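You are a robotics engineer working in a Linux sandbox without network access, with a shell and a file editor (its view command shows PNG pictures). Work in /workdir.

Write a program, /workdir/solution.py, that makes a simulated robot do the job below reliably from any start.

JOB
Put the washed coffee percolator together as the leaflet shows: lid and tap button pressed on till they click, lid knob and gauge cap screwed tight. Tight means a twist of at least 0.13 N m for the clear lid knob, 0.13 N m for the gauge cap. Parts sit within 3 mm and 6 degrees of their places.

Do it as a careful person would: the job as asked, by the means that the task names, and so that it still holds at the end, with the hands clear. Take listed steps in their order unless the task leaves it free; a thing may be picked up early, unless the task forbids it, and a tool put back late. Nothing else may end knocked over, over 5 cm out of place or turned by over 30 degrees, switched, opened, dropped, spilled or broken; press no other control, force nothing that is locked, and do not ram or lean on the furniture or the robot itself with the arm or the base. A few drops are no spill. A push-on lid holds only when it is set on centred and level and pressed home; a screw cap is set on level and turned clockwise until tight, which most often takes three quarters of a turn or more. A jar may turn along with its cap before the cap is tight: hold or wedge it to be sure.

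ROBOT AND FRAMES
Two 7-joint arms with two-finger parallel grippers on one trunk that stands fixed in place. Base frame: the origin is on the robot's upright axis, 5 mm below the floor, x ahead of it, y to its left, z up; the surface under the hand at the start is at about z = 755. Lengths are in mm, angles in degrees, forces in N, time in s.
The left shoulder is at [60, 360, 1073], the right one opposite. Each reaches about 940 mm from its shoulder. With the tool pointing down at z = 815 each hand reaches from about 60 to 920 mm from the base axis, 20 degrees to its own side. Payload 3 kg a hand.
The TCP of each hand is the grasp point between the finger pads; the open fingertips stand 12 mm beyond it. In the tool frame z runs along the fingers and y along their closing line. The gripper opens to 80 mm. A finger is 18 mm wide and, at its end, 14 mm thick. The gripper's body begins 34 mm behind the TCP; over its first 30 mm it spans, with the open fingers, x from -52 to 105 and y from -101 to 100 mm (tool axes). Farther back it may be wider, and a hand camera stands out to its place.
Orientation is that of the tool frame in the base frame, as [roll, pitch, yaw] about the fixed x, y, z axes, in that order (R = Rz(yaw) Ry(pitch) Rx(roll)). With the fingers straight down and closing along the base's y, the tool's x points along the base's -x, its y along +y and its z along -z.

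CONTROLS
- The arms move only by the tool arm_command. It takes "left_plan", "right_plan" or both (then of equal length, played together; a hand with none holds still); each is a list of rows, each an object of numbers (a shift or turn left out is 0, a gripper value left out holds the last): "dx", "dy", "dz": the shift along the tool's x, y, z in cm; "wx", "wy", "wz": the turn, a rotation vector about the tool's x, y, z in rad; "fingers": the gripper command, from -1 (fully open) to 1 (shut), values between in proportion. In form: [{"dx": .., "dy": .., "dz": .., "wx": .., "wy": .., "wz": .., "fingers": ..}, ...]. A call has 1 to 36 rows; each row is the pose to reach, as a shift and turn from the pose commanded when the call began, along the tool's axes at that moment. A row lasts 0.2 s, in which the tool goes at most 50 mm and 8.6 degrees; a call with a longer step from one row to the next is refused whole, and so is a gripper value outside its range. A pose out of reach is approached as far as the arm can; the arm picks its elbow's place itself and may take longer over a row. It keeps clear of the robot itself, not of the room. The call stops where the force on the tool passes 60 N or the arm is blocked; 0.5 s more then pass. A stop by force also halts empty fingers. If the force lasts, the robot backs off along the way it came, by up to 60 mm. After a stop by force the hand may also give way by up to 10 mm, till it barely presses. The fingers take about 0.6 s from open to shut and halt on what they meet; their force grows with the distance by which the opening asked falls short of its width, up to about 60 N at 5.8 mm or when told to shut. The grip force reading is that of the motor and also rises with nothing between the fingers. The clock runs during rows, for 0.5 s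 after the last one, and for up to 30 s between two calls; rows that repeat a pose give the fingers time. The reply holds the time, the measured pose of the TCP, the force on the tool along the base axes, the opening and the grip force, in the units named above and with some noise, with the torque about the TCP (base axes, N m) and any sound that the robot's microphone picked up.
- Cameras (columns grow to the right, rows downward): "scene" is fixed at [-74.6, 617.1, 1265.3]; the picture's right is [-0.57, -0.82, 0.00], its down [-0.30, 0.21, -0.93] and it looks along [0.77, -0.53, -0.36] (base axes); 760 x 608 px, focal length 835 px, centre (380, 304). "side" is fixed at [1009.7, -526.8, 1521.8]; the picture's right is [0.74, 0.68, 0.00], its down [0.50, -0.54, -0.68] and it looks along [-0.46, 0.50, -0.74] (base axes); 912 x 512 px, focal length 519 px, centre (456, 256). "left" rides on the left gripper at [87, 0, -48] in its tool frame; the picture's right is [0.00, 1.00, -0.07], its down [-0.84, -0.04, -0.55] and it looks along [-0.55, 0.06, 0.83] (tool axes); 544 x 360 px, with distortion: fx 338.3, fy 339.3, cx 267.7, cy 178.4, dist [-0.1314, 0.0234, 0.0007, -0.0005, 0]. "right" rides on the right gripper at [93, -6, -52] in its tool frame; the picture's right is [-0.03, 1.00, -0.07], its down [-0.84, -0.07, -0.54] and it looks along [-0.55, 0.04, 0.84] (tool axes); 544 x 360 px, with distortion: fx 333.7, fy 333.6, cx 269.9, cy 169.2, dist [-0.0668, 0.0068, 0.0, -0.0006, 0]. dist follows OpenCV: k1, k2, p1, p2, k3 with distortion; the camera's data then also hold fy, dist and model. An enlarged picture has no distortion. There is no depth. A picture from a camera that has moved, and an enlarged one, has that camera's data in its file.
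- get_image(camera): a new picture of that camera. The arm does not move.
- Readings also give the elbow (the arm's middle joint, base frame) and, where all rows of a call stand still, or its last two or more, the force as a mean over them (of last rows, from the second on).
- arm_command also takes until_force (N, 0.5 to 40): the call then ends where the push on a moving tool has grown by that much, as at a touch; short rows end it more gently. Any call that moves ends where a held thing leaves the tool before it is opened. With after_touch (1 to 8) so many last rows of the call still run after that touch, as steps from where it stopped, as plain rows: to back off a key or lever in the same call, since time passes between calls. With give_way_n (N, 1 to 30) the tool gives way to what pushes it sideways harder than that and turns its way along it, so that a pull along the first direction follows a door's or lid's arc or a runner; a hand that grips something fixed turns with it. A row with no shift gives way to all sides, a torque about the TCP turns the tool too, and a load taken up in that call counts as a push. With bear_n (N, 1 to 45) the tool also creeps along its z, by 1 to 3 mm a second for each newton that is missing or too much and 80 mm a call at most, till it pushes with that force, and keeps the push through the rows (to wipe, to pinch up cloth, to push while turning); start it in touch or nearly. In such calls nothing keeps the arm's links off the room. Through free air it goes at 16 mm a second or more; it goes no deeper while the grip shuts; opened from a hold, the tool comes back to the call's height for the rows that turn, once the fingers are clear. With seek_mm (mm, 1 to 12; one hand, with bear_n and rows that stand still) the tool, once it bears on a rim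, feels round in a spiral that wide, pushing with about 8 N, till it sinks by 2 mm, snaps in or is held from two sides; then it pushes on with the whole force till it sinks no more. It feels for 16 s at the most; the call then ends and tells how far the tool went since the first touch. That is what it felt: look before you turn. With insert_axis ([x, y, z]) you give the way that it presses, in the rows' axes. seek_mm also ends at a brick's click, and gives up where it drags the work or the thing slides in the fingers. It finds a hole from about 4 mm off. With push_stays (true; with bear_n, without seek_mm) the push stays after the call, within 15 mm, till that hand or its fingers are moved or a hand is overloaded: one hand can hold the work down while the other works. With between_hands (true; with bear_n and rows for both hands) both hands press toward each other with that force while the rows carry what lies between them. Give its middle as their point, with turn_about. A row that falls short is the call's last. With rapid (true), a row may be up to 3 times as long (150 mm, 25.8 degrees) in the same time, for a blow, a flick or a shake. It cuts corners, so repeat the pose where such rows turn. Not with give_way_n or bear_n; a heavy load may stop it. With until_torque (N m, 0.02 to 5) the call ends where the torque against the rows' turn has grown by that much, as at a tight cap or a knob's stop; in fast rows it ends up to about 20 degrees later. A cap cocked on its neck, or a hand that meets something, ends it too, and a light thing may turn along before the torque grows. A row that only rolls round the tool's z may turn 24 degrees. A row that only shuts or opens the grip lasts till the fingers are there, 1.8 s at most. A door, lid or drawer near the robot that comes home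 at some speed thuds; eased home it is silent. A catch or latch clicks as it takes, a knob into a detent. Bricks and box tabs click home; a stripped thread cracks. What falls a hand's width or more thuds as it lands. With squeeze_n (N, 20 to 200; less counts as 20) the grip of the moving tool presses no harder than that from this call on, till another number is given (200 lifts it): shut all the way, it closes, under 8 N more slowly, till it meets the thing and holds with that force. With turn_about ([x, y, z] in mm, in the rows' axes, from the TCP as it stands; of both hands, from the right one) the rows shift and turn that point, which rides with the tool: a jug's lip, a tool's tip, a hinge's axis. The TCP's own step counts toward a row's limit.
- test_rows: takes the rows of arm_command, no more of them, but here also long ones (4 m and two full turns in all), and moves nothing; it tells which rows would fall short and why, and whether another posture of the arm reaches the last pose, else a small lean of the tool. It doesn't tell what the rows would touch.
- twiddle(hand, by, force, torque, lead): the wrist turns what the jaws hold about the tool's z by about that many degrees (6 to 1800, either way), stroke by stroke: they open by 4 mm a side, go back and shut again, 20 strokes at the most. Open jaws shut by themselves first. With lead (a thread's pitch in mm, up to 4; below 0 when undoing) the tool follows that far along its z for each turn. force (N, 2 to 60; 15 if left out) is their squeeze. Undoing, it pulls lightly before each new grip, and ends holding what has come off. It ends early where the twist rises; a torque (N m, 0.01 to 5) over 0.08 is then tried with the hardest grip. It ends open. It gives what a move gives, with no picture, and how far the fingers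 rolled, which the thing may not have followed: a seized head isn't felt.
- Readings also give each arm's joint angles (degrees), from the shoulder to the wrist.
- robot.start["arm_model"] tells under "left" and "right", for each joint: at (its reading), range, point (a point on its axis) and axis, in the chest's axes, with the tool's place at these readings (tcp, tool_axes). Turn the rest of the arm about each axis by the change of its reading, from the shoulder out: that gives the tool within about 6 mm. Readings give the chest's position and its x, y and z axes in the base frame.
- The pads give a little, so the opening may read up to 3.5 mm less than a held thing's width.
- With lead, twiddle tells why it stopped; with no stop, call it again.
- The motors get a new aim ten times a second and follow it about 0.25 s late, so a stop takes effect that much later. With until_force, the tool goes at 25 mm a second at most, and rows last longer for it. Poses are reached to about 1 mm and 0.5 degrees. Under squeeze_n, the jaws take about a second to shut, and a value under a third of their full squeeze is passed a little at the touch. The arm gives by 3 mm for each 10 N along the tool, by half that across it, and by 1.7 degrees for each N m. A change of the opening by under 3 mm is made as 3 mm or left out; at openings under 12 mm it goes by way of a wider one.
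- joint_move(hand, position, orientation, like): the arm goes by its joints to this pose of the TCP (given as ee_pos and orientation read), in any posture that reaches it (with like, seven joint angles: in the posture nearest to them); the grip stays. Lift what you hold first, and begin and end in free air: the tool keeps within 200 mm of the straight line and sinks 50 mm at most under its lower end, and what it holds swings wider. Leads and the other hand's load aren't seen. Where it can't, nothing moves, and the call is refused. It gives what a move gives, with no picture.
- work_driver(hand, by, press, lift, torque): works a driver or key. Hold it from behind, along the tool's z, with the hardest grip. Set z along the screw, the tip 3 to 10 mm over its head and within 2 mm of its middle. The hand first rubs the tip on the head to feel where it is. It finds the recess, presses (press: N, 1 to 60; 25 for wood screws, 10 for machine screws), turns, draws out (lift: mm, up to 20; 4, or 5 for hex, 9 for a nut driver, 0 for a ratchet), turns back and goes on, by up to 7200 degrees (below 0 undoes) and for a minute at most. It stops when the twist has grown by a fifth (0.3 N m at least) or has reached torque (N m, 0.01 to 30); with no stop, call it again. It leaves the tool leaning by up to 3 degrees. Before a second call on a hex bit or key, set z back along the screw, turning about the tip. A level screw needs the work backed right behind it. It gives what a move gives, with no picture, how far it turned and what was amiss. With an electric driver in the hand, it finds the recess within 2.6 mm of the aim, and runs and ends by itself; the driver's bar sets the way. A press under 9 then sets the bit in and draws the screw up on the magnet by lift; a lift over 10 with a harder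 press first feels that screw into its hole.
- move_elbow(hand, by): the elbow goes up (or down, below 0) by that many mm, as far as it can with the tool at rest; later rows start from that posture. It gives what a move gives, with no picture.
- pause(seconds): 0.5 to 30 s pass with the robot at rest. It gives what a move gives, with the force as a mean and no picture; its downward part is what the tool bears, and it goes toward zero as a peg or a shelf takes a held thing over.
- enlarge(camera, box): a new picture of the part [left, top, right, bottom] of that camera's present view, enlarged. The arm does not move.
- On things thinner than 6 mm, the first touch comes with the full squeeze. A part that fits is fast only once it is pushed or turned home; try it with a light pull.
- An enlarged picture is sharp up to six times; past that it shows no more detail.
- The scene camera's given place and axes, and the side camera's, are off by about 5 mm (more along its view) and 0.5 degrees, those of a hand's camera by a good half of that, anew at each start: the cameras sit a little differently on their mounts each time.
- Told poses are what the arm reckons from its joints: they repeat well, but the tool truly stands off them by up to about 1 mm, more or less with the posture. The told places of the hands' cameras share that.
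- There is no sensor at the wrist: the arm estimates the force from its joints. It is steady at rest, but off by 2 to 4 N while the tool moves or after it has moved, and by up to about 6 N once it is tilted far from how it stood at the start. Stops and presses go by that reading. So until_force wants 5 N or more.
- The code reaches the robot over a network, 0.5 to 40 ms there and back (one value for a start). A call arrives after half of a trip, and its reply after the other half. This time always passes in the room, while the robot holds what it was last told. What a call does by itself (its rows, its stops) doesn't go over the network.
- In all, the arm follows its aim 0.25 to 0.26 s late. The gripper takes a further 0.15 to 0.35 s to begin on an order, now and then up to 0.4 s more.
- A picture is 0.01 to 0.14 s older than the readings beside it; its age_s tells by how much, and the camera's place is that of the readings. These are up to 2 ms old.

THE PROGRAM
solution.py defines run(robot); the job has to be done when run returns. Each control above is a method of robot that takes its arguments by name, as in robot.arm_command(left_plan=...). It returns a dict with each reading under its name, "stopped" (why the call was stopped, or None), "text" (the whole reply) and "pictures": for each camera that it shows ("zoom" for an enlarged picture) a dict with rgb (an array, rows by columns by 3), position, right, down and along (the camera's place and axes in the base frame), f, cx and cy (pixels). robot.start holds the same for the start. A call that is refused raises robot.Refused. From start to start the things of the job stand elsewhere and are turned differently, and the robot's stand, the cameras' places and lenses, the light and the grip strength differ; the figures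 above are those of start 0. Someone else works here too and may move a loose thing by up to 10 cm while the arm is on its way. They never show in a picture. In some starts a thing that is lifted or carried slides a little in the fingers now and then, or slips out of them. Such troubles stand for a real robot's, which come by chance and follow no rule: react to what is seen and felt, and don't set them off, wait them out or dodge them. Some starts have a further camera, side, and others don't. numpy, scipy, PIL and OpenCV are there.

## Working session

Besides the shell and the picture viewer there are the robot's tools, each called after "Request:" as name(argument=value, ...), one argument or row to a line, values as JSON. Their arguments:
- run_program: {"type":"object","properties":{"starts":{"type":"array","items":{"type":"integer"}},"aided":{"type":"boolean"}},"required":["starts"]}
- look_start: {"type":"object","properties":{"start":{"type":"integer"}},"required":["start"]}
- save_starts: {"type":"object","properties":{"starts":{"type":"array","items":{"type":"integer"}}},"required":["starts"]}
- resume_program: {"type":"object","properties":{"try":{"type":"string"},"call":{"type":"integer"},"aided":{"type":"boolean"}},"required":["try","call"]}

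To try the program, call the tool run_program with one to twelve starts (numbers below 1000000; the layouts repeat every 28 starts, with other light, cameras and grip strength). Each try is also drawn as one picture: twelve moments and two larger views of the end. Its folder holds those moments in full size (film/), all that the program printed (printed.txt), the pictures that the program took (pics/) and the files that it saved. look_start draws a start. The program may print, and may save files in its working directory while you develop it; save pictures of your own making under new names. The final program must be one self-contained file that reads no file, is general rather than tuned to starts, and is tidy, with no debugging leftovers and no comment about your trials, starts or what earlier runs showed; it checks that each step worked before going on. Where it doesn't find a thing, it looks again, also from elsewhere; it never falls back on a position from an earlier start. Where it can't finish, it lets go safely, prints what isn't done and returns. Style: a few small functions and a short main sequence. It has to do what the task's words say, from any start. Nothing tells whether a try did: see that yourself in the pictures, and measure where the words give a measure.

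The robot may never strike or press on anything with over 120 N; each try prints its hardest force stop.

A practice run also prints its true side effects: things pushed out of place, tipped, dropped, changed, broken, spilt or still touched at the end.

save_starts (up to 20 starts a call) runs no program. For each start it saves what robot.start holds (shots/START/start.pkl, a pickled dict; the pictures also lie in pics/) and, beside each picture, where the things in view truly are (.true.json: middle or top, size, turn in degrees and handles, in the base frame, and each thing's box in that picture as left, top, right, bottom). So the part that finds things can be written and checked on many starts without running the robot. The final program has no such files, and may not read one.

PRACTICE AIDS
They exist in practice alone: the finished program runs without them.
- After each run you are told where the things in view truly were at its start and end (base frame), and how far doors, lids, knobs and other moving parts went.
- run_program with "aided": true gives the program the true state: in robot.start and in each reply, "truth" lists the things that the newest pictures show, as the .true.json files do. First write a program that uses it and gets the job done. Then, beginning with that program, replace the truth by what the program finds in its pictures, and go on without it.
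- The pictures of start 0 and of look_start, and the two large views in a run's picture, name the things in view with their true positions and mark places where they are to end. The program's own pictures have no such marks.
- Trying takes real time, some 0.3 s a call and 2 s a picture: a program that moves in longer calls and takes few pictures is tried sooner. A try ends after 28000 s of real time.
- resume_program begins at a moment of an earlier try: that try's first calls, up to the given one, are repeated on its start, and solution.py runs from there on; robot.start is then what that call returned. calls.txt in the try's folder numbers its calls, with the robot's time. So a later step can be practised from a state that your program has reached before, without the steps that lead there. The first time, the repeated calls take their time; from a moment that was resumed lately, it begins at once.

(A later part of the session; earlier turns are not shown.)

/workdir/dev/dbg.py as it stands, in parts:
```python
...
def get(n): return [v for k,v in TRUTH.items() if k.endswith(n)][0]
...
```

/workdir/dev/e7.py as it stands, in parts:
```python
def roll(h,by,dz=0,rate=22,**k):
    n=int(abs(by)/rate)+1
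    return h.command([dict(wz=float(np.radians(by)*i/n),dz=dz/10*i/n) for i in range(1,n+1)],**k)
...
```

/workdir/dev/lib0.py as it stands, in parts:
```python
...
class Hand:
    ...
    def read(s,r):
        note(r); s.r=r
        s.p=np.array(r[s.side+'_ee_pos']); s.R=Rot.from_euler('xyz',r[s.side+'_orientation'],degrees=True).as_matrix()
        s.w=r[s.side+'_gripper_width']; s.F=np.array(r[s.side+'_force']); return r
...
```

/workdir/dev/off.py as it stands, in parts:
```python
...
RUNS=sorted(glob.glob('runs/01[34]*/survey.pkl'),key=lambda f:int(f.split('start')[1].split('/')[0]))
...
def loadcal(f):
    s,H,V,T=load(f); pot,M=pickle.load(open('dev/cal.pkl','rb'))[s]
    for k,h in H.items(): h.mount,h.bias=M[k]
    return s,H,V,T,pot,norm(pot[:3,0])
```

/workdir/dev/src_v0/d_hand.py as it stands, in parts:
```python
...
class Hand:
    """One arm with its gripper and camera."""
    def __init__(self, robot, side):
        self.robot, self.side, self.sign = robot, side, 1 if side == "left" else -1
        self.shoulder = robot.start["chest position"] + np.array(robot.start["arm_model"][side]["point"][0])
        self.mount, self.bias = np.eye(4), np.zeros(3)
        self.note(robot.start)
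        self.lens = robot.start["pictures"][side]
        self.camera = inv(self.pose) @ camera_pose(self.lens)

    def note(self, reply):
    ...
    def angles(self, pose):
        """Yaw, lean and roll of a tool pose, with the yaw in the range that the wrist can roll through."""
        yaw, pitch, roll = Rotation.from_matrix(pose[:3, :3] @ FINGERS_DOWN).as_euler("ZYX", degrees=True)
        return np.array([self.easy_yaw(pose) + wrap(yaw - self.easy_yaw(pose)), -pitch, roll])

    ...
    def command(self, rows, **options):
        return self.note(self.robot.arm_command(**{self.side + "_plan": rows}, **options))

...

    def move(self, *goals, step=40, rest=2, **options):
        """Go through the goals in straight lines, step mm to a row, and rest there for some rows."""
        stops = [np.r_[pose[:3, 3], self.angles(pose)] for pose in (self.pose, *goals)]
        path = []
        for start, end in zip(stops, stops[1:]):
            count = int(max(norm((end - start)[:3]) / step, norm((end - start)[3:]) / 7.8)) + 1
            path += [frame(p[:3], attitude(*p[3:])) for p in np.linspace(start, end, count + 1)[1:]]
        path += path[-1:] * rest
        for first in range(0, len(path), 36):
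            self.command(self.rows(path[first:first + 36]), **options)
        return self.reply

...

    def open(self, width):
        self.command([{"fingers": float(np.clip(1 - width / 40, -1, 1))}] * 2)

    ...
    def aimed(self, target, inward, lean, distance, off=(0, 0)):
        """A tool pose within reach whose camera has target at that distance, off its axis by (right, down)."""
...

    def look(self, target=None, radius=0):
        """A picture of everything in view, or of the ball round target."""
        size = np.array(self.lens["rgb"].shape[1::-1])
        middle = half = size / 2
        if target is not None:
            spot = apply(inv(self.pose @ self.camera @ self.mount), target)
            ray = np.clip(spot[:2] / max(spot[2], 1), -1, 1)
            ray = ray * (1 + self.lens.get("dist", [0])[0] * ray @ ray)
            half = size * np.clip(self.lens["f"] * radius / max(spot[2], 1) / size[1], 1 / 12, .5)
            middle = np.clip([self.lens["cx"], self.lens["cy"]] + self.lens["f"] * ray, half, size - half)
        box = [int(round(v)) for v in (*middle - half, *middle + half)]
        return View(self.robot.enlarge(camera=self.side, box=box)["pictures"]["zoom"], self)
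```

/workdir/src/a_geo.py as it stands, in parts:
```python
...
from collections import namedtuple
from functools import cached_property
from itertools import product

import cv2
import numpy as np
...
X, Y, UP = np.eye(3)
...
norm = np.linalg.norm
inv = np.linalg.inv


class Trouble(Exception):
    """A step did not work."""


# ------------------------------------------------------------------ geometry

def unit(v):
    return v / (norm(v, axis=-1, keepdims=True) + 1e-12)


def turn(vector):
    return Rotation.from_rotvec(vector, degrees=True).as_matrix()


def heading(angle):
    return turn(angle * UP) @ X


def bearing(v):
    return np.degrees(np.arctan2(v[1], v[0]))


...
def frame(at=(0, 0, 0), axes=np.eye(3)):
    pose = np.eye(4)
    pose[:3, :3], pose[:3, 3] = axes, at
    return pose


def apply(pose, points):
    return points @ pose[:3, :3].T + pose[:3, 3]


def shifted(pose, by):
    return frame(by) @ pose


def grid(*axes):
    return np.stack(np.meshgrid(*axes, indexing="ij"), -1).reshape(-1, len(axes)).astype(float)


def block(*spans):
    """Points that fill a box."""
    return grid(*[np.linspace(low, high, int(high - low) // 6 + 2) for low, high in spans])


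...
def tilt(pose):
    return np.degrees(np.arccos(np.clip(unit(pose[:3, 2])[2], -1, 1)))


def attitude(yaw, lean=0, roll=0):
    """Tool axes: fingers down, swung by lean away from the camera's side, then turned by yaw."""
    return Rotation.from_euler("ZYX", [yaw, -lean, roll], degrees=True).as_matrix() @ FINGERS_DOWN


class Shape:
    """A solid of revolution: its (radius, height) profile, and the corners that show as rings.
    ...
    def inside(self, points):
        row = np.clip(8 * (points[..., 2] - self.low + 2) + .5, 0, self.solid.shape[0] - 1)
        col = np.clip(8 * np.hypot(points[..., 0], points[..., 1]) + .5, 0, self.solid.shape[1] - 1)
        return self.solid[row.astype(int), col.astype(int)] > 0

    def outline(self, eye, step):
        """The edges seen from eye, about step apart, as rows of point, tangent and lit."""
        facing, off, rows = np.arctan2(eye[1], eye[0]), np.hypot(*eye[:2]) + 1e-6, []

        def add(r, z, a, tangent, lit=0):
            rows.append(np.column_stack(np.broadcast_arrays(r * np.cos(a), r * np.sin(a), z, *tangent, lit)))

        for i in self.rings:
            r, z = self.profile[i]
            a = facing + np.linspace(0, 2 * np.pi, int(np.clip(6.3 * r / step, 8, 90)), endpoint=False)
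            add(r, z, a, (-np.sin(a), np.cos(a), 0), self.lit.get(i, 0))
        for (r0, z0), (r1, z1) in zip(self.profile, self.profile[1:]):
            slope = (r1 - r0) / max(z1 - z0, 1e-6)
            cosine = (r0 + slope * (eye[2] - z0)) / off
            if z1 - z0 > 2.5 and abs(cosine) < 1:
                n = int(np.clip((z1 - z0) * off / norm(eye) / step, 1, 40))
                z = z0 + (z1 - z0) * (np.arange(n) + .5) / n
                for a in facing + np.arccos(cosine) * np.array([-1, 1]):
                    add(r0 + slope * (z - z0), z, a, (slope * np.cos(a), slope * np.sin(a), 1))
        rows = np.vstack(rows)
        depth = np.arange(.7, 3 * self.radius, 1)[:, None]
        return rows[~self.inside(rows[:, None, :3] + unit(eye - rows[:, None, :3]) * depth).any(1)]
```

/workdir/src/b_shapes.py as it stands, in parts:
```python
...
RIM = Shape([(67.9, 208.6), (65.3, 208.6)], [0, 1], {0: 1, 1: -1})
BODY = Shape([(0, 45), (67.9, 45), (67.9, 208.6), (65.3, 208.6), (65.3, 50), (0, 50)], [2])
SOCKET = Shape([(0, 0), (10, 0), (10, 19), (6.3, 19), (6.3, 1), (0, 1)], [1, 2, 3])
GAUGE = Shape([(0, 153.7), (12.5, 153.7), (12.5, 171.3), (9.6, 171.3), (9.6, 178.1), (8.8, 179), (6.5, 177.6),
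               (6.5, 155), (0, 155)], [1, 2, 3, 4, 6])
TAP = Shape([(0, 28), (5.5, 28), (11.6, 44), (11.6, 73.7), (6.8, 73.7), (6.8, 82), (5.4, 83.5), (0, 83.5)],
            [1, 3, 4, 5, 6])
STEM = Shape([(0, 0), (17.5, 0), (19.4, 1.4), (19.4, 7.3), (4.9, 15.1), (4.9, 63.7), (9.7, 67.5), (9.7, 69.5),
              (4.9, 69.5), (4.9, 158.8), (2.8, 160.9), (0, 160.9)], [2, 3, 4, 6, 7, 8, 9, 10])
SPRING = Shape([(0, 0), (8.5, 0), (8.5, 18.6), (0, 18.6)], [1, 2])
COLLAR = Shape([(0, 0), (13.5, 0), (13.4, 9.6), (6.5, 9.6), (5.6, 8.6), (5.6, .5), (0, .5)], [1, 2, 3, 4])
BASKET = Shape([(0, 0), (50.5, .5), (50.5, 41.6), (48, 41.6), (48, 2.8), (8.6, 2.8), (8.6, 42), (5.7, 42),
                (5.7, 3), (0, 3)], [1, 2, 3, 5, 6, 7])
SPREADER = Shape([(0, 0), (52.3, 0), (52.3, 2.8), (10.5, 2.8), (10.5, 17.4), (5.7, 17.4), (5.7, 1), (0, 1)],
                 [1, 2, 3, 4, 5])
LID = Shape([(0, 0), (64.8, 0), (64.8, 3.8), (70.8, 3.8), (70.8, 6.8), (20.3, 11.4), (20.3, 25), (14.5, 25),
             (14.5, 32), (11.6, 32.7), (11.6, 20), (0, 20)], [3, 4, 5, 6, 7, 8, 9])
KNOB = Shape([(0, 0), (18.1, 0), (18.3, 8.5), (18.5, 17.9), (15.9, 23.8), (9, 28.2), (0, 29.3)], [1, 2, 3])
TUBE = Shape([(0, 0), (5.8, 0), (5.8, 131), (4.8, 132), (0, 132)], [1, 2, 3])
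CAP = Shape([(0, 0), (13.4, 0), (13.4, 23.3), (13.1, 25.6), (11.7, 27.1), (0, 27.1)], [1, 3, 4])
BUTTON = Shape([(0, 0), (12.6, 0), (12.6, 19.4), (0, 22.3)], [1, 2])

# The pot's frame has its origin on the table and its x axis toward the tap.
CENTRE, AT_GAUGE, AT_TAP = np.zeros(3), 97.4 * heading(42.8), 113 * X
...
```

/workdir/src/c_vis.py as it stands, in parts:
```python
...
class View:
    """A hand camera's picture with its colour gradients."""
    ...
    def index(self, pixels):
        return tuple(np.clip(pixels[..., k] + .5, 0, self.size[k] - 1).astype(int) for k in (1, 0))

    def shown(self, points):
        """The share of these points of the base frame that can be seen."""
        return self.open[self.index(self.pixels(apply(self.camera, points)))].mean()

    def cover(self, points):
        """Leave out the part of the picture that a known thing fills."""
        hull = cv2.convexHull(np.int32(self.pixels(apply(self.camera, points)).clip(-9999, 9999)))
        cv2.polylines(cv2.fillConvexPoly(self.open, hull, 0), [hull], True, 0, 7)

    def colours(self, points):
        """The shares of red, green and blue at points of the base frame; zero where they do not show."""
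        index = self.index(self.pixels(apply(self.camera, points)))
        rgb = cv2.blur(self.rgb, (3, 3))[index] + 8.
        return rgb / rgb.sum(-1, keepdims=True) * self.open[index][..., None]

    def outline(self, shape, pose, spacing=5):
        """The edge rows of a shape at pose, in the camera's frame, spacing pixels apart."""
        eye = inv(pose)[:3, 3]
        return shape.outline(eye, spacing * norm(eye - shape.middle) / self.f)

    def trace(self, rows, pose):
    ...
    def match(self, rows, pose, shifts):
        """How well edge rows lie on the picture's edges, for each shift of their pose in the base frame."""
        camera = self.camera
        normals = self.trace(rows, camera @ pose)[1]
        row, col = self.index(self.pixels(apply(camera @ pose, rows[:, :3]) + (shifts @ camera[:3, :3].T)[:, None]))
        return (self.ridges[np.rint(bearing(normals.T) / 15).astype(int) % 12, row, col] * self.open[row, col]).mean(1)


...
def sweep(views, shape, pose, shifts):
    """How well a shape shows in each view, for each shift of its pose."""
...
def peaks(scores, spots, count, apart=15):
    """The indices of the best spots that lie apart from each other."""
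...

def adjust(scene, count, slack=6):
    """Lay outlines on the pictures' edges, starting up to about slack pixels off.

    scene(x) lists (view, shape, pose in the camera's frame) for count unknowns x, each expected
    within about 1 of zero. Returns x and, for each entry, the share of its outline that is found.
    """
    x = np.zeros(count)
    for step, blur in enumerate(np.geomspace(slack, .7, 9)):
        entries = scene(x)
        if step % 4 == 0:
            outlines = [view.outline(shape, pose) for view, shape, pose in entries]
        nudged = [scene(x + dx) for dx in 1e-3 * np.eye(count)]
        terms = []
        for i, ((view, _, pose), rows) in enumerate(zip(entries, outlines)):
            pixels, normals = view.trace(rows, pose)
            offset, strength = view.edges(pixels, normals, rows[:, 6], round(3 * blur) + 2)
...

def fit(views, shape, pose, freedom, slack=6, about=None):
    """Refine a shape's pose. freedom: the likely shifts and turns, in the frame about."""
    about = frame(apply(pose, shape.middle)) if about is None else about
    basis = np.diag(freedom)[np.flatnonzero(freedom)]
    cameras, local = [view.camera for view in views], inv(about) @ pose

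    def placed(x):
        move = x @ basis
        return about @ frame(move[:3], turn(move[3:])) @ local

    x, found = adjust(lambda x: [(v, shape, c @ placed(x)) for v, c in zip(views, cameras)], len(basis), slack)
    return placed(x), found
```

View /workdir/dev/m.png

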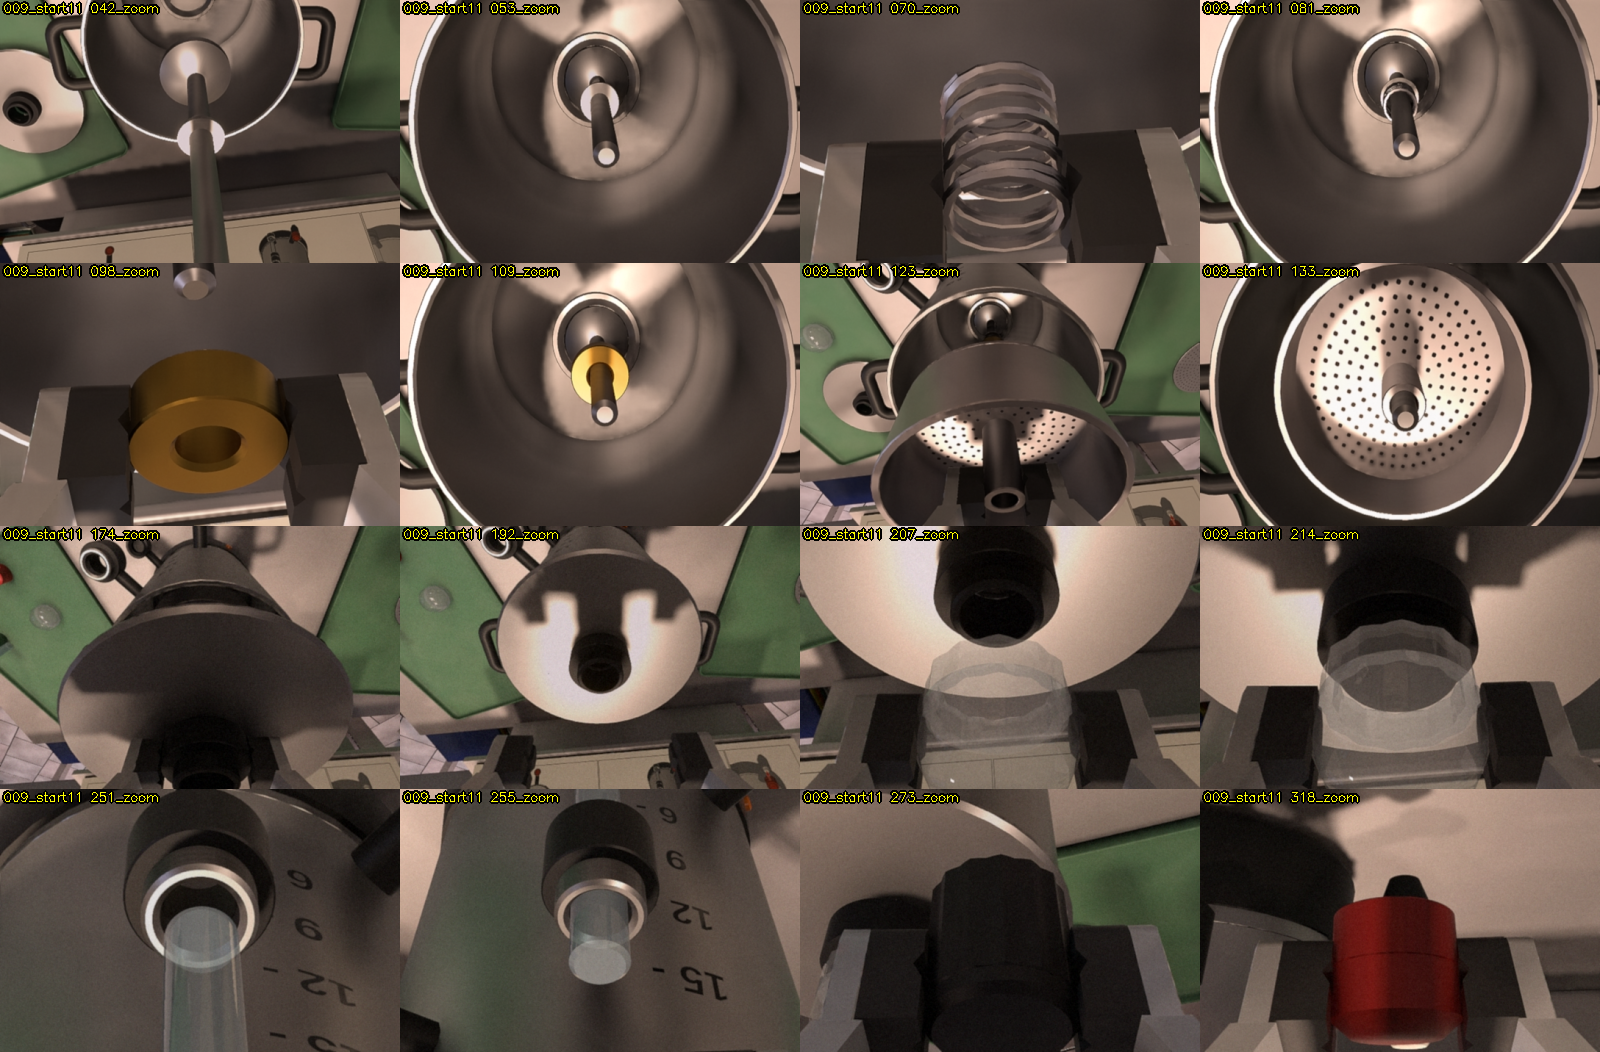

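```bash
cd /workdir && python3 - <<'E'
p='src/a_geo.py'; s=open(p).read()
i=s.index('    def outline(self, eye, step):')
s=s[:i]+'''    def outline(self, eye, step):
        """The edges seen from eye, about step radians apart, as rows of point, tangent and lit."""
        sight = eye - self.middle
        rows = self.edges(round(np.arcsin(unit(sight)[2]) * 30) / 30, 1.1 ** round(np.log(norm(sight)) / np.log(1.1)),
                          step)
        spin = turn(bearing(sight) * UP).T
        return np.hstack([rows[:, :3] @ spin, rows[:, 3:6] @ spin, rows[:, 6:]])

    @lru_cache(5000)
    def edges(self, elevation, distance, step):
        eye, rows = self.middle + distance * (np.cos(elevation) * X + np.sin(elevation) * UP), []

        def add(r, z, a, tangent, lit=0):
            rows.append(np.column_stack(np.broadcast_arrays(r * np.cos(a), r * np.sin(a), z, *tangent, lit)))

        for i in self.rings:
            r, z = self.profile[i]
            a = np.linspace(0, 2 * np.pi, int(np.clip(6.3 * r / step / distance, 8, 90)), endpoint=False)
            add(r, z, a, (-np.sin(a), np.cos(a), 0), self.lit.get(i, 0))
        for (r0, z0), (r1, z1) in zip(self.profile, self.profile[1:]):
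            slope = (r1 - r0) / max(z1 - z0, 1e-6)
            cosine = (r0 + slope * (eye[2] - z0)) / eye[0]
            if z1 - z0 > 2.5 and abs(cosine) < 1:
                n = int(np.clip((z1 - z0) * np.cos(elevation) / step / distance, 1, 40))
                z = z0 + (z1 - z0) * (np.arange(n) + .5) / n
                for a in np.arccos(cosine) * np.array([-1, 1]):
                    add(r0 + slope * (z - z0), z, a, (slope * np.cos(a), slope * np.sin(a), 1))
        rows = np.vstack(rows)
        depth = np.arange(.7, 3 * self.radius, .8)[:, None]
        return rows[~self.inside(rows[:, None, :3] + unit(eye - rows[:, None, :3]) * depth).any(1)]
'''
s=s.replace("from functools import cached_property","from functools import cached_property, lru_cache")
s=s.replace('''class Trouble(Exception):
    """A step did not work."""
''','''class Trouble(Exception):
    """A step did not work."""


def need(condition, otherwise):
    if not condition:
        raise Trouble(otherwise)
''')
open(p,'w').write(s)

p='src/c_vis.py'; s=open(p).read()
s=s.replace('''        eye = inv(pose)[:3, 3]
        return shape.outline(eye, spacing * norm(eye - shape.middle) / self.f)
''','''        return shape.outline(inv(pose)[:3, 3], spacing / self.f)
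''')
s=s.replace('''def adjust(scene, count, slack=6):
    """Lay outlines on the pictures' edges, starting up to about slack pixels off.

    scene(x) lists (view, shape, pose in the camera's frame) for count unknowns x, each expected
    within about 1 of zero. Returns x and, for each entry, the share of its outline that is found.
    """
    x = np.zeros(count)
''','''def adjust(scene, x, slack):
    """Lay outlines on the pictures' edges, starting up to about slack pixels off.

    scene(x) lists (view, shape, pose in the camera's frame) for the unknowns x, each expected
    within about 1 of zero. Returns x and, for each entry, the share of its outline that is found.
    """
    count = len(x)
''')
i=s.index('def fit(')
s=s[:i]+'''def fit(views, shape, pose, freedom, about=None):
    """Find a shape near a pose. freedom: the likely shifts and turns, in the frame about."""
    about = frame(apply(pose, shape.middle)) if about is None else about
    basis = np.diag(np.pad(freedom, (0, 6 - len(freedom))))[np.flatnonzero(freedom)]
    cameras, local = [view.camera for view in views], inv(about) @ pose

    def placed(x):
        move = x @ basis
        return about @ frame(move[:3], turn(move[3:])) @ local

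    trials = grid(*[np.linspace(-3, 3, 2 * min(int(4 * f), 12) + 1) * f * (f >= .25) for f in freedom[:3]])
    starts = trials @ np.linalg.pinv(basis)[:3]
    scores = sweep(views, shape, pose, trials @ about[:3, :3].T).mean(0) * (1 - .03 * (starts ** 2).sum(1))
    x, found = adjust(lambda x: [(v, shape, c @ placed(x)) for v, c in zip(views, cameras)], starts[scores.argmax()], 4)
    return placed(x), found
'''
open(p,'w').write(s)

p='src/b_shapes.py'; s=open(p).read()
s=s.replace("[2, 3, 4, 6, 7, 8, 9, 10])","[2, 7, 10])")
i=s.index("# The pot's frame")
s=s[:i]+'''COVER = Shape(LID.profile + [0, 201], LID.rings)

# The pot's frame has its origin on the table and its x axis toward the tap.
CENTRE, AT_GAUGE, AT_TAP = np.zeros(3), 97.4 * heading(42.8), 113 * X
POT = [BODY.cloud, Shape([(76, 0), (76, 50), (68, 50)], []).cloud,
       block((-28, 28), (68, 101), (170, 181)), block((-28, 28), (-101, -68), (170, 181)),
       np.vstack([TAP.cloud + AT_TAP, block((76, 105), (-9, 9), (45, 65))]),
       np.vstack([GAUGE.cloud + AT_GAUGE, SPRING.cloud + .8 * AT_GAUGE + 152 * UP]),
       np.vstack([BUTTON.cloud + share * AT_GAUGE + 51 * UP for share in (.8, 1)])]
LEAFLET = np.vstack([block((-3, 3), (-230, 230), (-16, 0)), block((0, 0), (-230, 230), (0, 300)) @ turn(-28 * Y)])

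# grip: the grasp point's height over the part's base, and width: the part's width there. site and mark: where on
# the pot it goes, and what shows that place. mouth, rest and seat: the heights of its base as it meets the pot, when
# it is set on, and when it is home. fastening: how it gets home. tilts: how it may lie when it has fallen over.
Part = namedtuple("Part", "name shape grip width site mark mouth rest seat fastening tilts")
PARTS = [Part("pump stem", STEM, 151, 10, CENTRE, RIM, 209, 45, 45, None, (96, 90, 82, 73)),
         Part("basket spring", SPRING, 16, 17, CENTRE, RIM, 206, 114.5, 114.5, None, (90,)),
         Part("brass collar", COLLAR, 13, 27, CENTRE, RIM, 206, 134, 134, None, (90,)),
         Part("coffee basket", BASKET, 42, 17, CENTRE, RIM, 206, 144, 144, None, (90,)),
         Part("spreader plate", SPREADER, 17, 21, CENTRE, RIM, 206, 186, 186, None, ()),
         Part("lid", LID, 25, 41, CENTRE, RIM, 209, 202.3, 201, "press", ()),
         Part("lid knob", KNOB, 15, 37, CENTRE, COVER, 234, 233.6, 226.7, "screw", (90, 180)),
         Part("gauge tube", TUBE, 126, 12, AT_GAUGE, GAUGE, 179, 68, 60.5, None, (90, 85)),
         Part("gauge cap", CAP, 23, 27, AT_GAUGE, GAUGE, 193, 177.5, 171.3, "screw", (90, 180)),
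         Part("tap button", BUTTON, 18, 25, AT_TAP, TAP, 84, 75.5, 73.7, "press", (90, 180))]
'''
open(p,'w').write(s)

p='src/d_hand.py'; s=open(p).read()
i=s.index('    def move(self'); j=s.index('    def open(self')
s=s[:i]+'''    def line(self, goals, step):
        """Poses at most step mm and a row's turn apart, in straight lines through the goals."""
        stops, poses = [np.r_[pose[:3, 3], self.angles(pose)] for pose in (self.pose, *goals)], []
        for start, end in zip(stops, stops[1:]):
            count = int(max(norm((end - start)[:3]) / step, norm((end - start)[3:]) / 7.5)) + 1
            poses += [frame(p[:3], attitude(*p[3:])) for p in np.linspace(start, end, count + 1)[1:]]
        return poses

    def move(self, *goals, step=40):
        """Go through the goals and come to rest."""
        poses = self.line(goals, step) + [goals[-1]] * 2
        for first in range(0, len(poses), 36):
            stopped = self.command(self.rows(poses[first:first + 36]))["stopped"]
            need(not stopped, stopped)
        need(norm(goals[-1][:3, 3] - self.at) < 8, f"the {self.side} hand fell short")

    def settle(self, goal):
        for _ in range(3):
            if norm(goal[:3, 3] - self.at) > .35:
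                self.move(goal, step=20)

    def feel(self, goal):
        """Go slowly to a goal; tells whether a touch ended the move."""
        return bool(self.command(self.rows(self.line([goal], 3 + norm(goal[:3, 3] - self.at) / 40)),
                                 until_force=6)["stopped"])

    def twist(self, by, step, sink=0, **options):
        """Roll clockwise about the fingers, sinking by so many mm; tells whether the move was stopped."""
        shares = np.linspace(0, 1, int(abs(by) / step) + 2)[1:]
        rows = [{"wz": float(np.radians(by) * share), "dz": float(sink * share)} for share in shares]
        return bool(self.command(rows, **options)["stopped"])

    def enter(self, way):
        """Come to the upper end of a way down, and remember it as the way back."""
        self.move(shifted(self.pose, max(0, way[-1][2, 3] - self.at[2]) * UP), way[-1])
        self.way = way

    def leave(self):
        """Go back up the way that the hand came down."""
        way, self.way = [pose for pose in self.way if pose[2, 3] > self.at[2] + 1], []
        if way:
            self.move(shifted(self.pose, min(25, way[0][2, 3] - self.at[2]) * UP), *way, step=25)

'''+s[j:]
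s=s.replace("        self.mount, self.bias = np.eye(4), np.zeros(3)\n","        self.mount, self.bias, self.way = np.eye(4), np.zeros(3), []\n")
open(p,'w').write(s)
E
cat > src/e_bench.py <<'E'


# ------------------------------------------------------------------ the work place

class Bench:
    """The hands, and what is known of the pot, the loose parts and what stands round them."""

    def __init__(self, robot):
        self.hands = [Hand(robot, side) for side in ("left", "right")]
        self.pot, self.leaflet, self.trays = np.eye(4), None, []
        self.fitted, self.loose, self.surveys = [], {}, 0

    @property
    def scale(self):
        return norm(self.pot[:3, 0])

    @property
    def top(self):
        """The shape by which the pot shows from above."""
        return COVER if any(part.shape is LID for part in self.fitted) else RIM

    def place(self, part, height):
        return self.pot @ frame(part.site + height * UP)

    def percolator(self):
        """Clouds of points on the outside of the percolator, as far as it is built."""
        return ([apply(self.pot, cloud) for cloud in POT]
                + [apply(self.place(part, part.seat), part.shape.cloud) for part in self.fitted[5:]])

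    def obstacles(self, but=None):
        rims = [np.linspace(a, b, 60) for corners in self.trays for a, b in zip(corners, np.roll(corners, 1, 0))]
        loose = [apply(pose, shape.cloud) for shape, pose in self.loose.items() if shape is not but]
        return np.vstack([*self.percolator(), self.leaflet, *rims, *loose])

    def park(self):
        """Take both hands out of the way, with their cameras on the pot."""
        for hand in self.hands:
            hand.leave()
            pose = hand.aimed(apply(self.pot, 170 * UP), 55, 15, 480)
            if norm(pose[:3, 3] - hand.at) > 10:
                hand.move(pose)


def find_pot(bench):
    """Find the pot from afar."""
    for x, y in (380, 230), (470, 280), (320, 280):
        for hand in bench.hands:
            hand.move(frame([x, y * hand.sign, 1250], attitude(-28 * hand.sign, 7)))
        views = [hand.look() for hand in bench.hands]
        pot, spots = frame(axes=bench.pot[:3, :3]), grid(range(350, 900, 5), range(-280, 281, 5), range(720, 785, 6))
        scores = sweep(views, BODY if bench.top is RIM else COVER, pot, spots).mean(0)
        bench.pot, found = fit(views, bench.top, shifted(pot, spots[scores.argmax()]), [6, 6, 6])
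        if found.mean() > .3:
            return views
    raise Trouble("the pot is not to be seen")


def calibrate(bench):
    """Learn from the pot's rim how the cameras sit on the hands, and the pot's exact place and size."""
    rim, pots, views = apply(bench.pot, RIM.middle), [], []

    def unknowns(x):
        pot = frame(rim + 10 * x[:3], np.eye(3) * (1 + .03 * x[3])) @ frame(-RIM.middle)
        return pot, frame(3 * x[4:7], turn(.4 * x[7:]))

    def scene(x):
        pot, mount = unknowns(x)
        return [(view, RIM, inv(view.given @ mount) @ pot) for view in views if view.hand is hand]

    bench.park()
    for hand in bench.hands:
        for aim in ((-20, 0, 230), (20, 30, 220), (30, 0, 300, (.3 * hand.sign, -.2)), (30, -12, 180),
                    (90, 0, 230, (-.25 * hand.sign, 0))):
            hand.move(hand.aimed(rim, *aim))
            views.append(hand.look(rim, 115))
        bench.park()
        views.append(hand.look(rim - 40 * UP, 150))
        x, found = adjust(scene, np.zeros(10), 10)
        need(found.mean() > .45, "the pot's rim does not show well")
        pot, hand.mount = unknowns(x)
        pots.append(pot)
    bench.pot = np.mean(pots, 0)
    for hand, pot in zip(bench.hands, pots):
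        hand.bias = apply(bench.pot, RIM.middle) - apply(pot, RIM.middle)
        hand.note(hand.reply)
    return views


def find_front(bench, views):
    """Turn the pot's frame so that the tap and the gauge lie where the views show them."""
    turns = np.array([turn(angle * UP) for angle in np.arange(0, 360, .5)])
    scores = sum(sweep(views, shape, bench.pot, turns @ bench.pot[:3, :3] @ site).mean(0)
                 for shape, site in ((GAUGE, AT_GAUGE), (TAP, AT_TAP)))
    bench.pot = bench.pot @ frame(axes=turns[scores.argmax()])


def check_pot(bench):
    """Park the hands and see where the pot stands now."""
    for _ in range(2):
        bench.park()
        views = [hand.look(apply(bench.pot, 150 * UP), 150) for hand in bench.hands]
        pot, found = fit(views, bench.top, bench.pot, [4, 4, 0])
        if found.mean() > .35:
            bench.pot = pot
            return find_front(bench, views)
        find_pot(bench)
    raise Trouble("the pot does not show well")


def find_leaflet(bench, views):
    """Find the leaflet's stand, which overhangs the table behind the pot, by its front edge."""
    edge, spots = grid([0], range(-170, 171, 10), [0], [0], [1], [0], [0]), grid(range(70, 330), [0], [151])
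    poses = [frame(bench.pot[:3, 3], turn(angle * UP)) for angle in np.arange(-14, 14, .5)]
    scores = np.array([np.mean([view.match(edge, pose, spots) for view in views], 0) for pose in poses])
    pose, spot = np.unravel_index(scores.argmax(), scores.shape)
    bench.leaflet = apply(shifted(poses[pose], spots[spot]), LEAFLET)


def find_trays(bench, views):
    """Find the corners of the green trays' rims."""
    corner = bench.pot[:3, 3] + [-360, -560, 12]
    spots = corner + 2 * grid(range(380), range(560), [0])
    green = np.sort([view.colours(spots) @ GREEN for view in views], 0)[-2].reshape(380, -1)
    mask = cv2.morphologyEx(np.uint8(green > .6 * np.percentile(green, 90)), cv2.MORPH_OPEN, np.ones((5, 5)))
    mask = cv2.morphologyEx(mask, cv2.MORPH_CLOSE, np.ones((45, 1)), borderValue=0)
    patches = cv2.findContours(mask, cv2.RETR_EXTERNAL, cv2.CHAIN_APPROX_SIMPLE)[0]
    bench.trays = [corner + cv2.boxPoints(cv2.minAreaRect(patch)) @ [2 * Y, 2 * X]
                   for patch in patches if cv2.contourArea(patch) > 9000]


def rate(stations, shape, pose, shifts):
    """How well a shape shows from the two stations that see it best, for each shift of its pose."""
    scores = np.sort([sweep(views, shape, pose, shifts).max(0) for views in stations], 0)[-2:].mean(0)
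    if shape in TINTS:
        spots = shifts[:, None] + apply(pose, shape.middle + 9 * np.array([X, Y, -X, -Y]))
        tint = np.max([view.colours(spots).mean(1) @ TINTS[shape] for views in stations for view in views], 0)
        scores *= tint.clip(.3, 1)
    return scores


def rate_alone(stations, shape, pose, shifts):
    """The same, less what also shows beyond the shape's ends, as the long edges of trays and tables do."""
    beyond = 145 * pose[:3, 2]
    scores = rate(stations, shape, pose, np.vstack([shifts, shifts + beyond, shifts - beyond])).reshape(3, -1)
    return scores[0] - scores[1:].max(0).clip(0) * (tilt(pose) > 45)


def search(bench, stations, shape, tilts):
    """The best place for a shape that rests at one of these tilts, with its score."""
    long, candidates = shape.height > 100, []
    for slant in tilts:
        lying = slant % 180 > 0
        coarse = [views[:1] if lying and long else views[1:] for views in stations]
        pitch = 4 if lying and long else 2
        spots = bench.pot[:3, 3] + grid(range(-300, 320, pitch), range(-500, 501, pitch), [4])
        for swing in range(0, 360, 5 if long else 24) if lying else [0]:
            axes = bench.scale * turn(swing * UP) @ turn(slant * Y)
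            pose = frame(-axes @ shape.middle * [1, 1, 0] - (shape.cloud @ axes[2]).min() * UP, axes)
            if lying and not swing:
                middles = spots + apply(pose, shape.middle)
                spots = spots[np.max([views[0].colours(middles) @ GREEN for views in stations], 0) < .07]
            near = spots[np.argsort(rate(coarse, shape, pose, spots))[-100:]]
            scores = rate_alone(coarse, shape, pose, near)
            candidates += [(scores[i], shifted(pose, near[i])) for i in peaks(scores, near, 2 if lying else 5)]
    results = [(0, None)]
    for _, pose in sorted(candidates, key=first)[-20:]:
        views = [view for views in stations for view in views[1:] if view.shown(apply(pose, shape.cloud)) > .2]
        if views:
            pose, found = fit(views, shape, pose, [1.5, 1.5, 2.5, 5, 5, 5])
            results.append((rate_alone([s[1:] for s in stations], shape, pose, np.zeros((1, 3)))[0] * found.max(), pose))
    return max(results, key=first)


def survey(bench, wanted):
    """Look over both sides of the table, from new places each time, and find the loose things."""
    stations = []
    ahead, aside, inward = [(0, 235, 10), (-50, 250, 35), (40, 130, -10), (20, 320, 20)][bench.surveys % 4]
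    bench.surveys += 1
    for hand in bench.hands:
        for aim in (inward, -10, 520), (inward + 70, -8, 450):
            hand.move(hand.aimed(bench.pot[:3, 3] + [ahead, aside * hand.sign, 0], *aim))
            stations.append([hand.look(), *map(hand.zoom, grid([.275, .725], [.275, .725]), [.275] * 4)])
        bench.park()
    views = sum(stations, [])
    for view, cloud in product(views, [*bench.percolator(), bench.leaflet]):
        view.cover(cloud)
    if len(bench.trays) < 2:
        find_trays(bench, [station[0] for station in stations])
    bench.loose = {}
    for shape in LID, STEM, BASKET, SPREADER, TUBE, BUTTON, KNOB, COLLAR, CAP, SOCKET, SPRING:
        if any(part.shape is shape for part in bench.fitted):
            continue
        score, pose = search(bench, stations, shape, [0])
        if shape is wanted.shape and score < .15:
            score, pose = max((score, pose), search(bench, stations, shape, wanted.tilts), key=first)
        if score > .05:
            bench.loose[shape] = pose
            for view in views:
                view.cover(apply(pose, shape.cloud))
E
python3 - <<'E'
p='/workdir/src/a_geo.py'; s=open(p).read()
s=s.replace("inv = np.linalg.inv\n","inv = np.linalg.inv\nfirst = itemgetter(0)\n").replace("from itertools import product\n","from itertools import product\nfrom operator import itemgetter\n")
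open(p,'w').write(s)
p='/workdir/src/b_shapes.py'; s=open(p).read()
s=s.replace("\nCOVER = Shape(LID.profile + [0, 201], LID.rings)\n","COVER = Shape(LID.profile + [0, 201], LID.rings)\nGREEN, TINTS = (-.5, 1, -.5), {BUTTON: (5, -5, 0), COLLAR: (5, 0, -5)}\n")
open(p,'w').write(s)
p='/workdir/src/d_hand.py'; s=open(p).read()
s=s.replace('''        for first in range(0, len(poses), 36):
            stopped = self.command(self.rows(poses[first:first + 36]))["stopped"]''','''        for row in range(0, len(poses), 36):
            stopped = self.command(self.rows(poses[row:row + 36]))["stopped"]''')
i=s.index('    def look(')
s=s[:i]+'''    def zoom(self, middle, half):
        """A picture of part of the view; its middle and half its size are shares of the whole."""
        middle = np.clip(middle, half, 1 - half)
        box = np.rint([(middle + way * half) * self.lens["rgb"].shape[1::-1] for way in (-1, 1)]).astype(int)
        return View(self.robot.enlarge(camera=self.side, box=box.ravel().tolist())["pictures"]["zoom"], self)

    def look(self, target=None, radius=0):
        """A picture of everything in view, or of the ball round target."""
        if target is None:
            return self.zoom([.5, .5], .5)
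        lens, spot = self.lens, apply(inv(self.pose @ self.camera @ self.mount), target)
        size, depth = lens["rgb"].shape[1::-1], max(spot[2], 1)
        ray = np.clip(spot[:2] / depth, -1, 1)
        pixel = [lens["cx"], lens["cy"]] + lens["f"] * ray * (1 + lens.get("dist", [0])[0] * ray @ ray)
        return self.zoom(pixel / size, np.clip(lens["f"] * radius / depth / size[1], 1 / 12, .5))
'''
open(p,'w').write(s)
E
cat > dev/t9.py <<'E'
exec(open('dev/off.py').read())
NM={LID:'lid',STEM:'stem',BASKET:'basket',SPREADER:'spreader',TUBE:'tube',BUTTON:'button',KNOB:'knob',COLLAR:'collar',CAP:'cap',SOCKET:'tube',SPRING:'spring'}
_search=search
def search(b,st,shape,tilts):
    r=_search(b,st,shape,tilts); o.append('%s %.2f %2.0f'%(NM[shape][:4],r[0],norm((apply(r[1],shape.middle)-T[NM[shape]]['centre'])[:2 if shape is SOCKET else 3]))); return r
for f in RUNS[int(sys.argv[1])::2]:
    s,H,V,T,pot,S=loadcal(f); t0=time.time(); o=[]
    b=Bench.__new__(Bench); b.hands=list(H.values()); b.pot=pot; b.trays=[]; b.fitted=[]; b.loose={}; b.surveys=0; b.park=lambda:0
    for h in b.hands:
        it=iter([v for v in V if v.hand is h and v.tag in('wide','quad')]); h.sign=1; h.move=h.aimed=lambda*a:0; h.look=h.zoom=lambda*a,it=it:next(it)
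    find_leaflet(b,[v for v in V if v.tag in('first','cal','watch')]); t=T['leaflet']; n=heading(t['yaw']+90)
    o.append('ledge %.0f'%((b.leaflet@n).min()-(np.array(t['centre'])@n-77.5)))
    survey(b,PARTS[0])
    for P in b.trays:
        for t in T['trays'].values():
            if norm(P.mean(0)[:2]-t['centre'][:2])<120:
                Q=(P[:,:2]-t['centre'][:2])@turn(UP*t['yaw'])[:2,:2]; e=abs(Q)-np.array(t['size'][:2])/2; o.append('%.0f..%.0f'%(e.min(),e.max()))
    print('%3d'%s,len(b.trays),' | '.join(o),'%.0fs'%(time.time()-t0),flush=True)
E
(python3 dev/t9.py 0 > /tmp/a0 2>&1 & python3 dev/t9.py 1 > /tmp/a1 2>&1; wait); cat /tmp/a0 /tmp/a1
```

```text
  6 2 ledge -8 | lid 0.36  1 | stem 0.06 621 | stem 0.12  4 | bask 0.33  3 | spre 0.33  3 | tube 0.26  1 | butt 0.56  2 | knob 0.36  2 | coll 0.56  3 | cap 0.45  2 | tube 0.35 17 | spri 0.31  1 | -1..7 | -2..8 130s
 12 2 ledge -5 | lid 0.29  1 | stem 0.27  1 | bask 0.28  1 | spre 0.34  1 | tube 0.30  1 | butt 0.51  1 | knob 0.28  2 | coll 0.44  2 | cap 0.39  2 | tube 0.30 23 | spri 0.12  1 | -1..2 | -1..1 40s
 15 2 ledge -3 | lid 0.28  2 | stem 0.05 490 | stem 0.13  1 | bask 0.24  1 | spre 0.45  1 | tube 0.36  2 | butt 0.51  2 | knob 0.39  1 | coll 0.43  1 | cap 0.42  2 | tube 0.33 18 | spri 0.35  1 | -2..7 | -1..5 140s
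 20 2 ledge -9 | lid 0.42  2 | stem 0.32  2 | bask 0.36  2 | spre 0.39  3 | tube 0.30  2 | butt 0.57  2 | knob 0.31  1 | coll 0.55  1 | cap 0.36  2 | tube 0.34 24 | spri 0.11  6 | -2..3 | -0..2 43s
 25 2 ledge -7 | lid 0.34  3 | stem 0.37  2 | bask 0.35  1 | spre 0.50  1 | tube 0.35  2 | butt 0.50  3 | knob 0.27  2 | coll 0.32  1 | cap 0.40  3 | tube 0.41 26 | spri 0.33  2 | -3..-1 | -6..6 40s
 31 2 ledge -6 | lid 0.30  2 | stem 0.40  1 | bask 0.31  2 | spre 0.32  2 | tube 0.29  1 | butt 0.56  1 | knob 0.24  1 | coll 0.52  2 | cap 0.43  2 | tube 0.45 28 | spri 0.23  2 | -2..3 | -2..8 38s
 37 2 ledge -5 | lid 0.38  1 | stem 0.33  0 | bask 0.30  1 | spre 0.39  1 | tube 0.25  1 | butt 0.26  1 | knob 0.15  8 | coll 0.30  2 | cap 0.31  1 | tube 0.43 30 | spri 0.13  1 | -0..4 | -2..2 40s
 46 2 ledge -4 | lid 0.31  0 | stem 0.34  1 | bask 0.34  1 | spre 0.34  1 | tube 0.35  1 | butt 0.50  2 | knob 0.36  2 | coll 0.51  1 | cap 0.33  1 | tube 0.41 29 | spri 0.33  2 | -2..1 | -4..6 39s
  8 2 ledge -5 | lid 0.29  4 | stem 0.35  1 | bask 0.24  2 | spre 0.37  1 | tube 0.22  2 | butt 0.51  3 | knob 0.27  3 | coll 0.38  3 | cap 0.39  4 | tube 0.30 22 | spri 0.23  1 | -2..3 | -1..14 40s
 13 2 ledge -2 | lid 0.35  2 | stem 0.26  3 | bask 0.29  2 | spre 0.28  2 | tube 0.31  2 | butt 0.51  3 | knob 0.23  4 | coll 0.50  2 | cap 0.43  3 | tube 0.35 20 | spri 0.40  3 | 0..5 | -3..5 37s
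 16 2 ledge -5 | lid 0.45  2 | stem 0.06 610 | stem 0.09  6 | bask 0.36  2 | spre 0.40  3 | tube 0.41  2 | butt 0.57  2 | knob 0.42  1 | coll 0.05 682 | cap 0.42  3 | tube 0.45 19 | spri 0.39  2 | -1..3 | -3..8 135s
 24 2 ledge -4 | lid 0.38  1 | stem 0.30  1 | bask 0.37  1 | spre 0.37  1 | tube 0.32  1 | butt 0.58  1 | knob 0.46  1 | coll 0.41  1 | cap 0.42  2 | tube 0.45 28 | spri 0.34  1 | -3..4 | -2..3 40s
 29 2 ledge -4 | lid 0.29  3 | stem 0.25  0 | bask 0.37  1 | spre 0.38  1 | tube 0.34  1 | butt 0.54  2 | knob 0.36  1 | coll 0.54  1 | cap 0.40  4 | tube 0.31 27 | spri 0.18  3 | -2..4 | -2..8 38s
 32 2 ledge -5 | lid 0.45  1 | stem 0.29  3 | bask 0.36  2 | spre 0.44  1 | tube 0.26  1 | butt 0.51  1 | knob 0.25  1 | coll 0.50  1 | cap 0.44  2 | tube 0.29 16 | spri 0.29  1 | -1..2 | 0..2 44sbash:  3429 Killed                     python3 dev/t9.py 1 > /tmp/a1 2>&1
```

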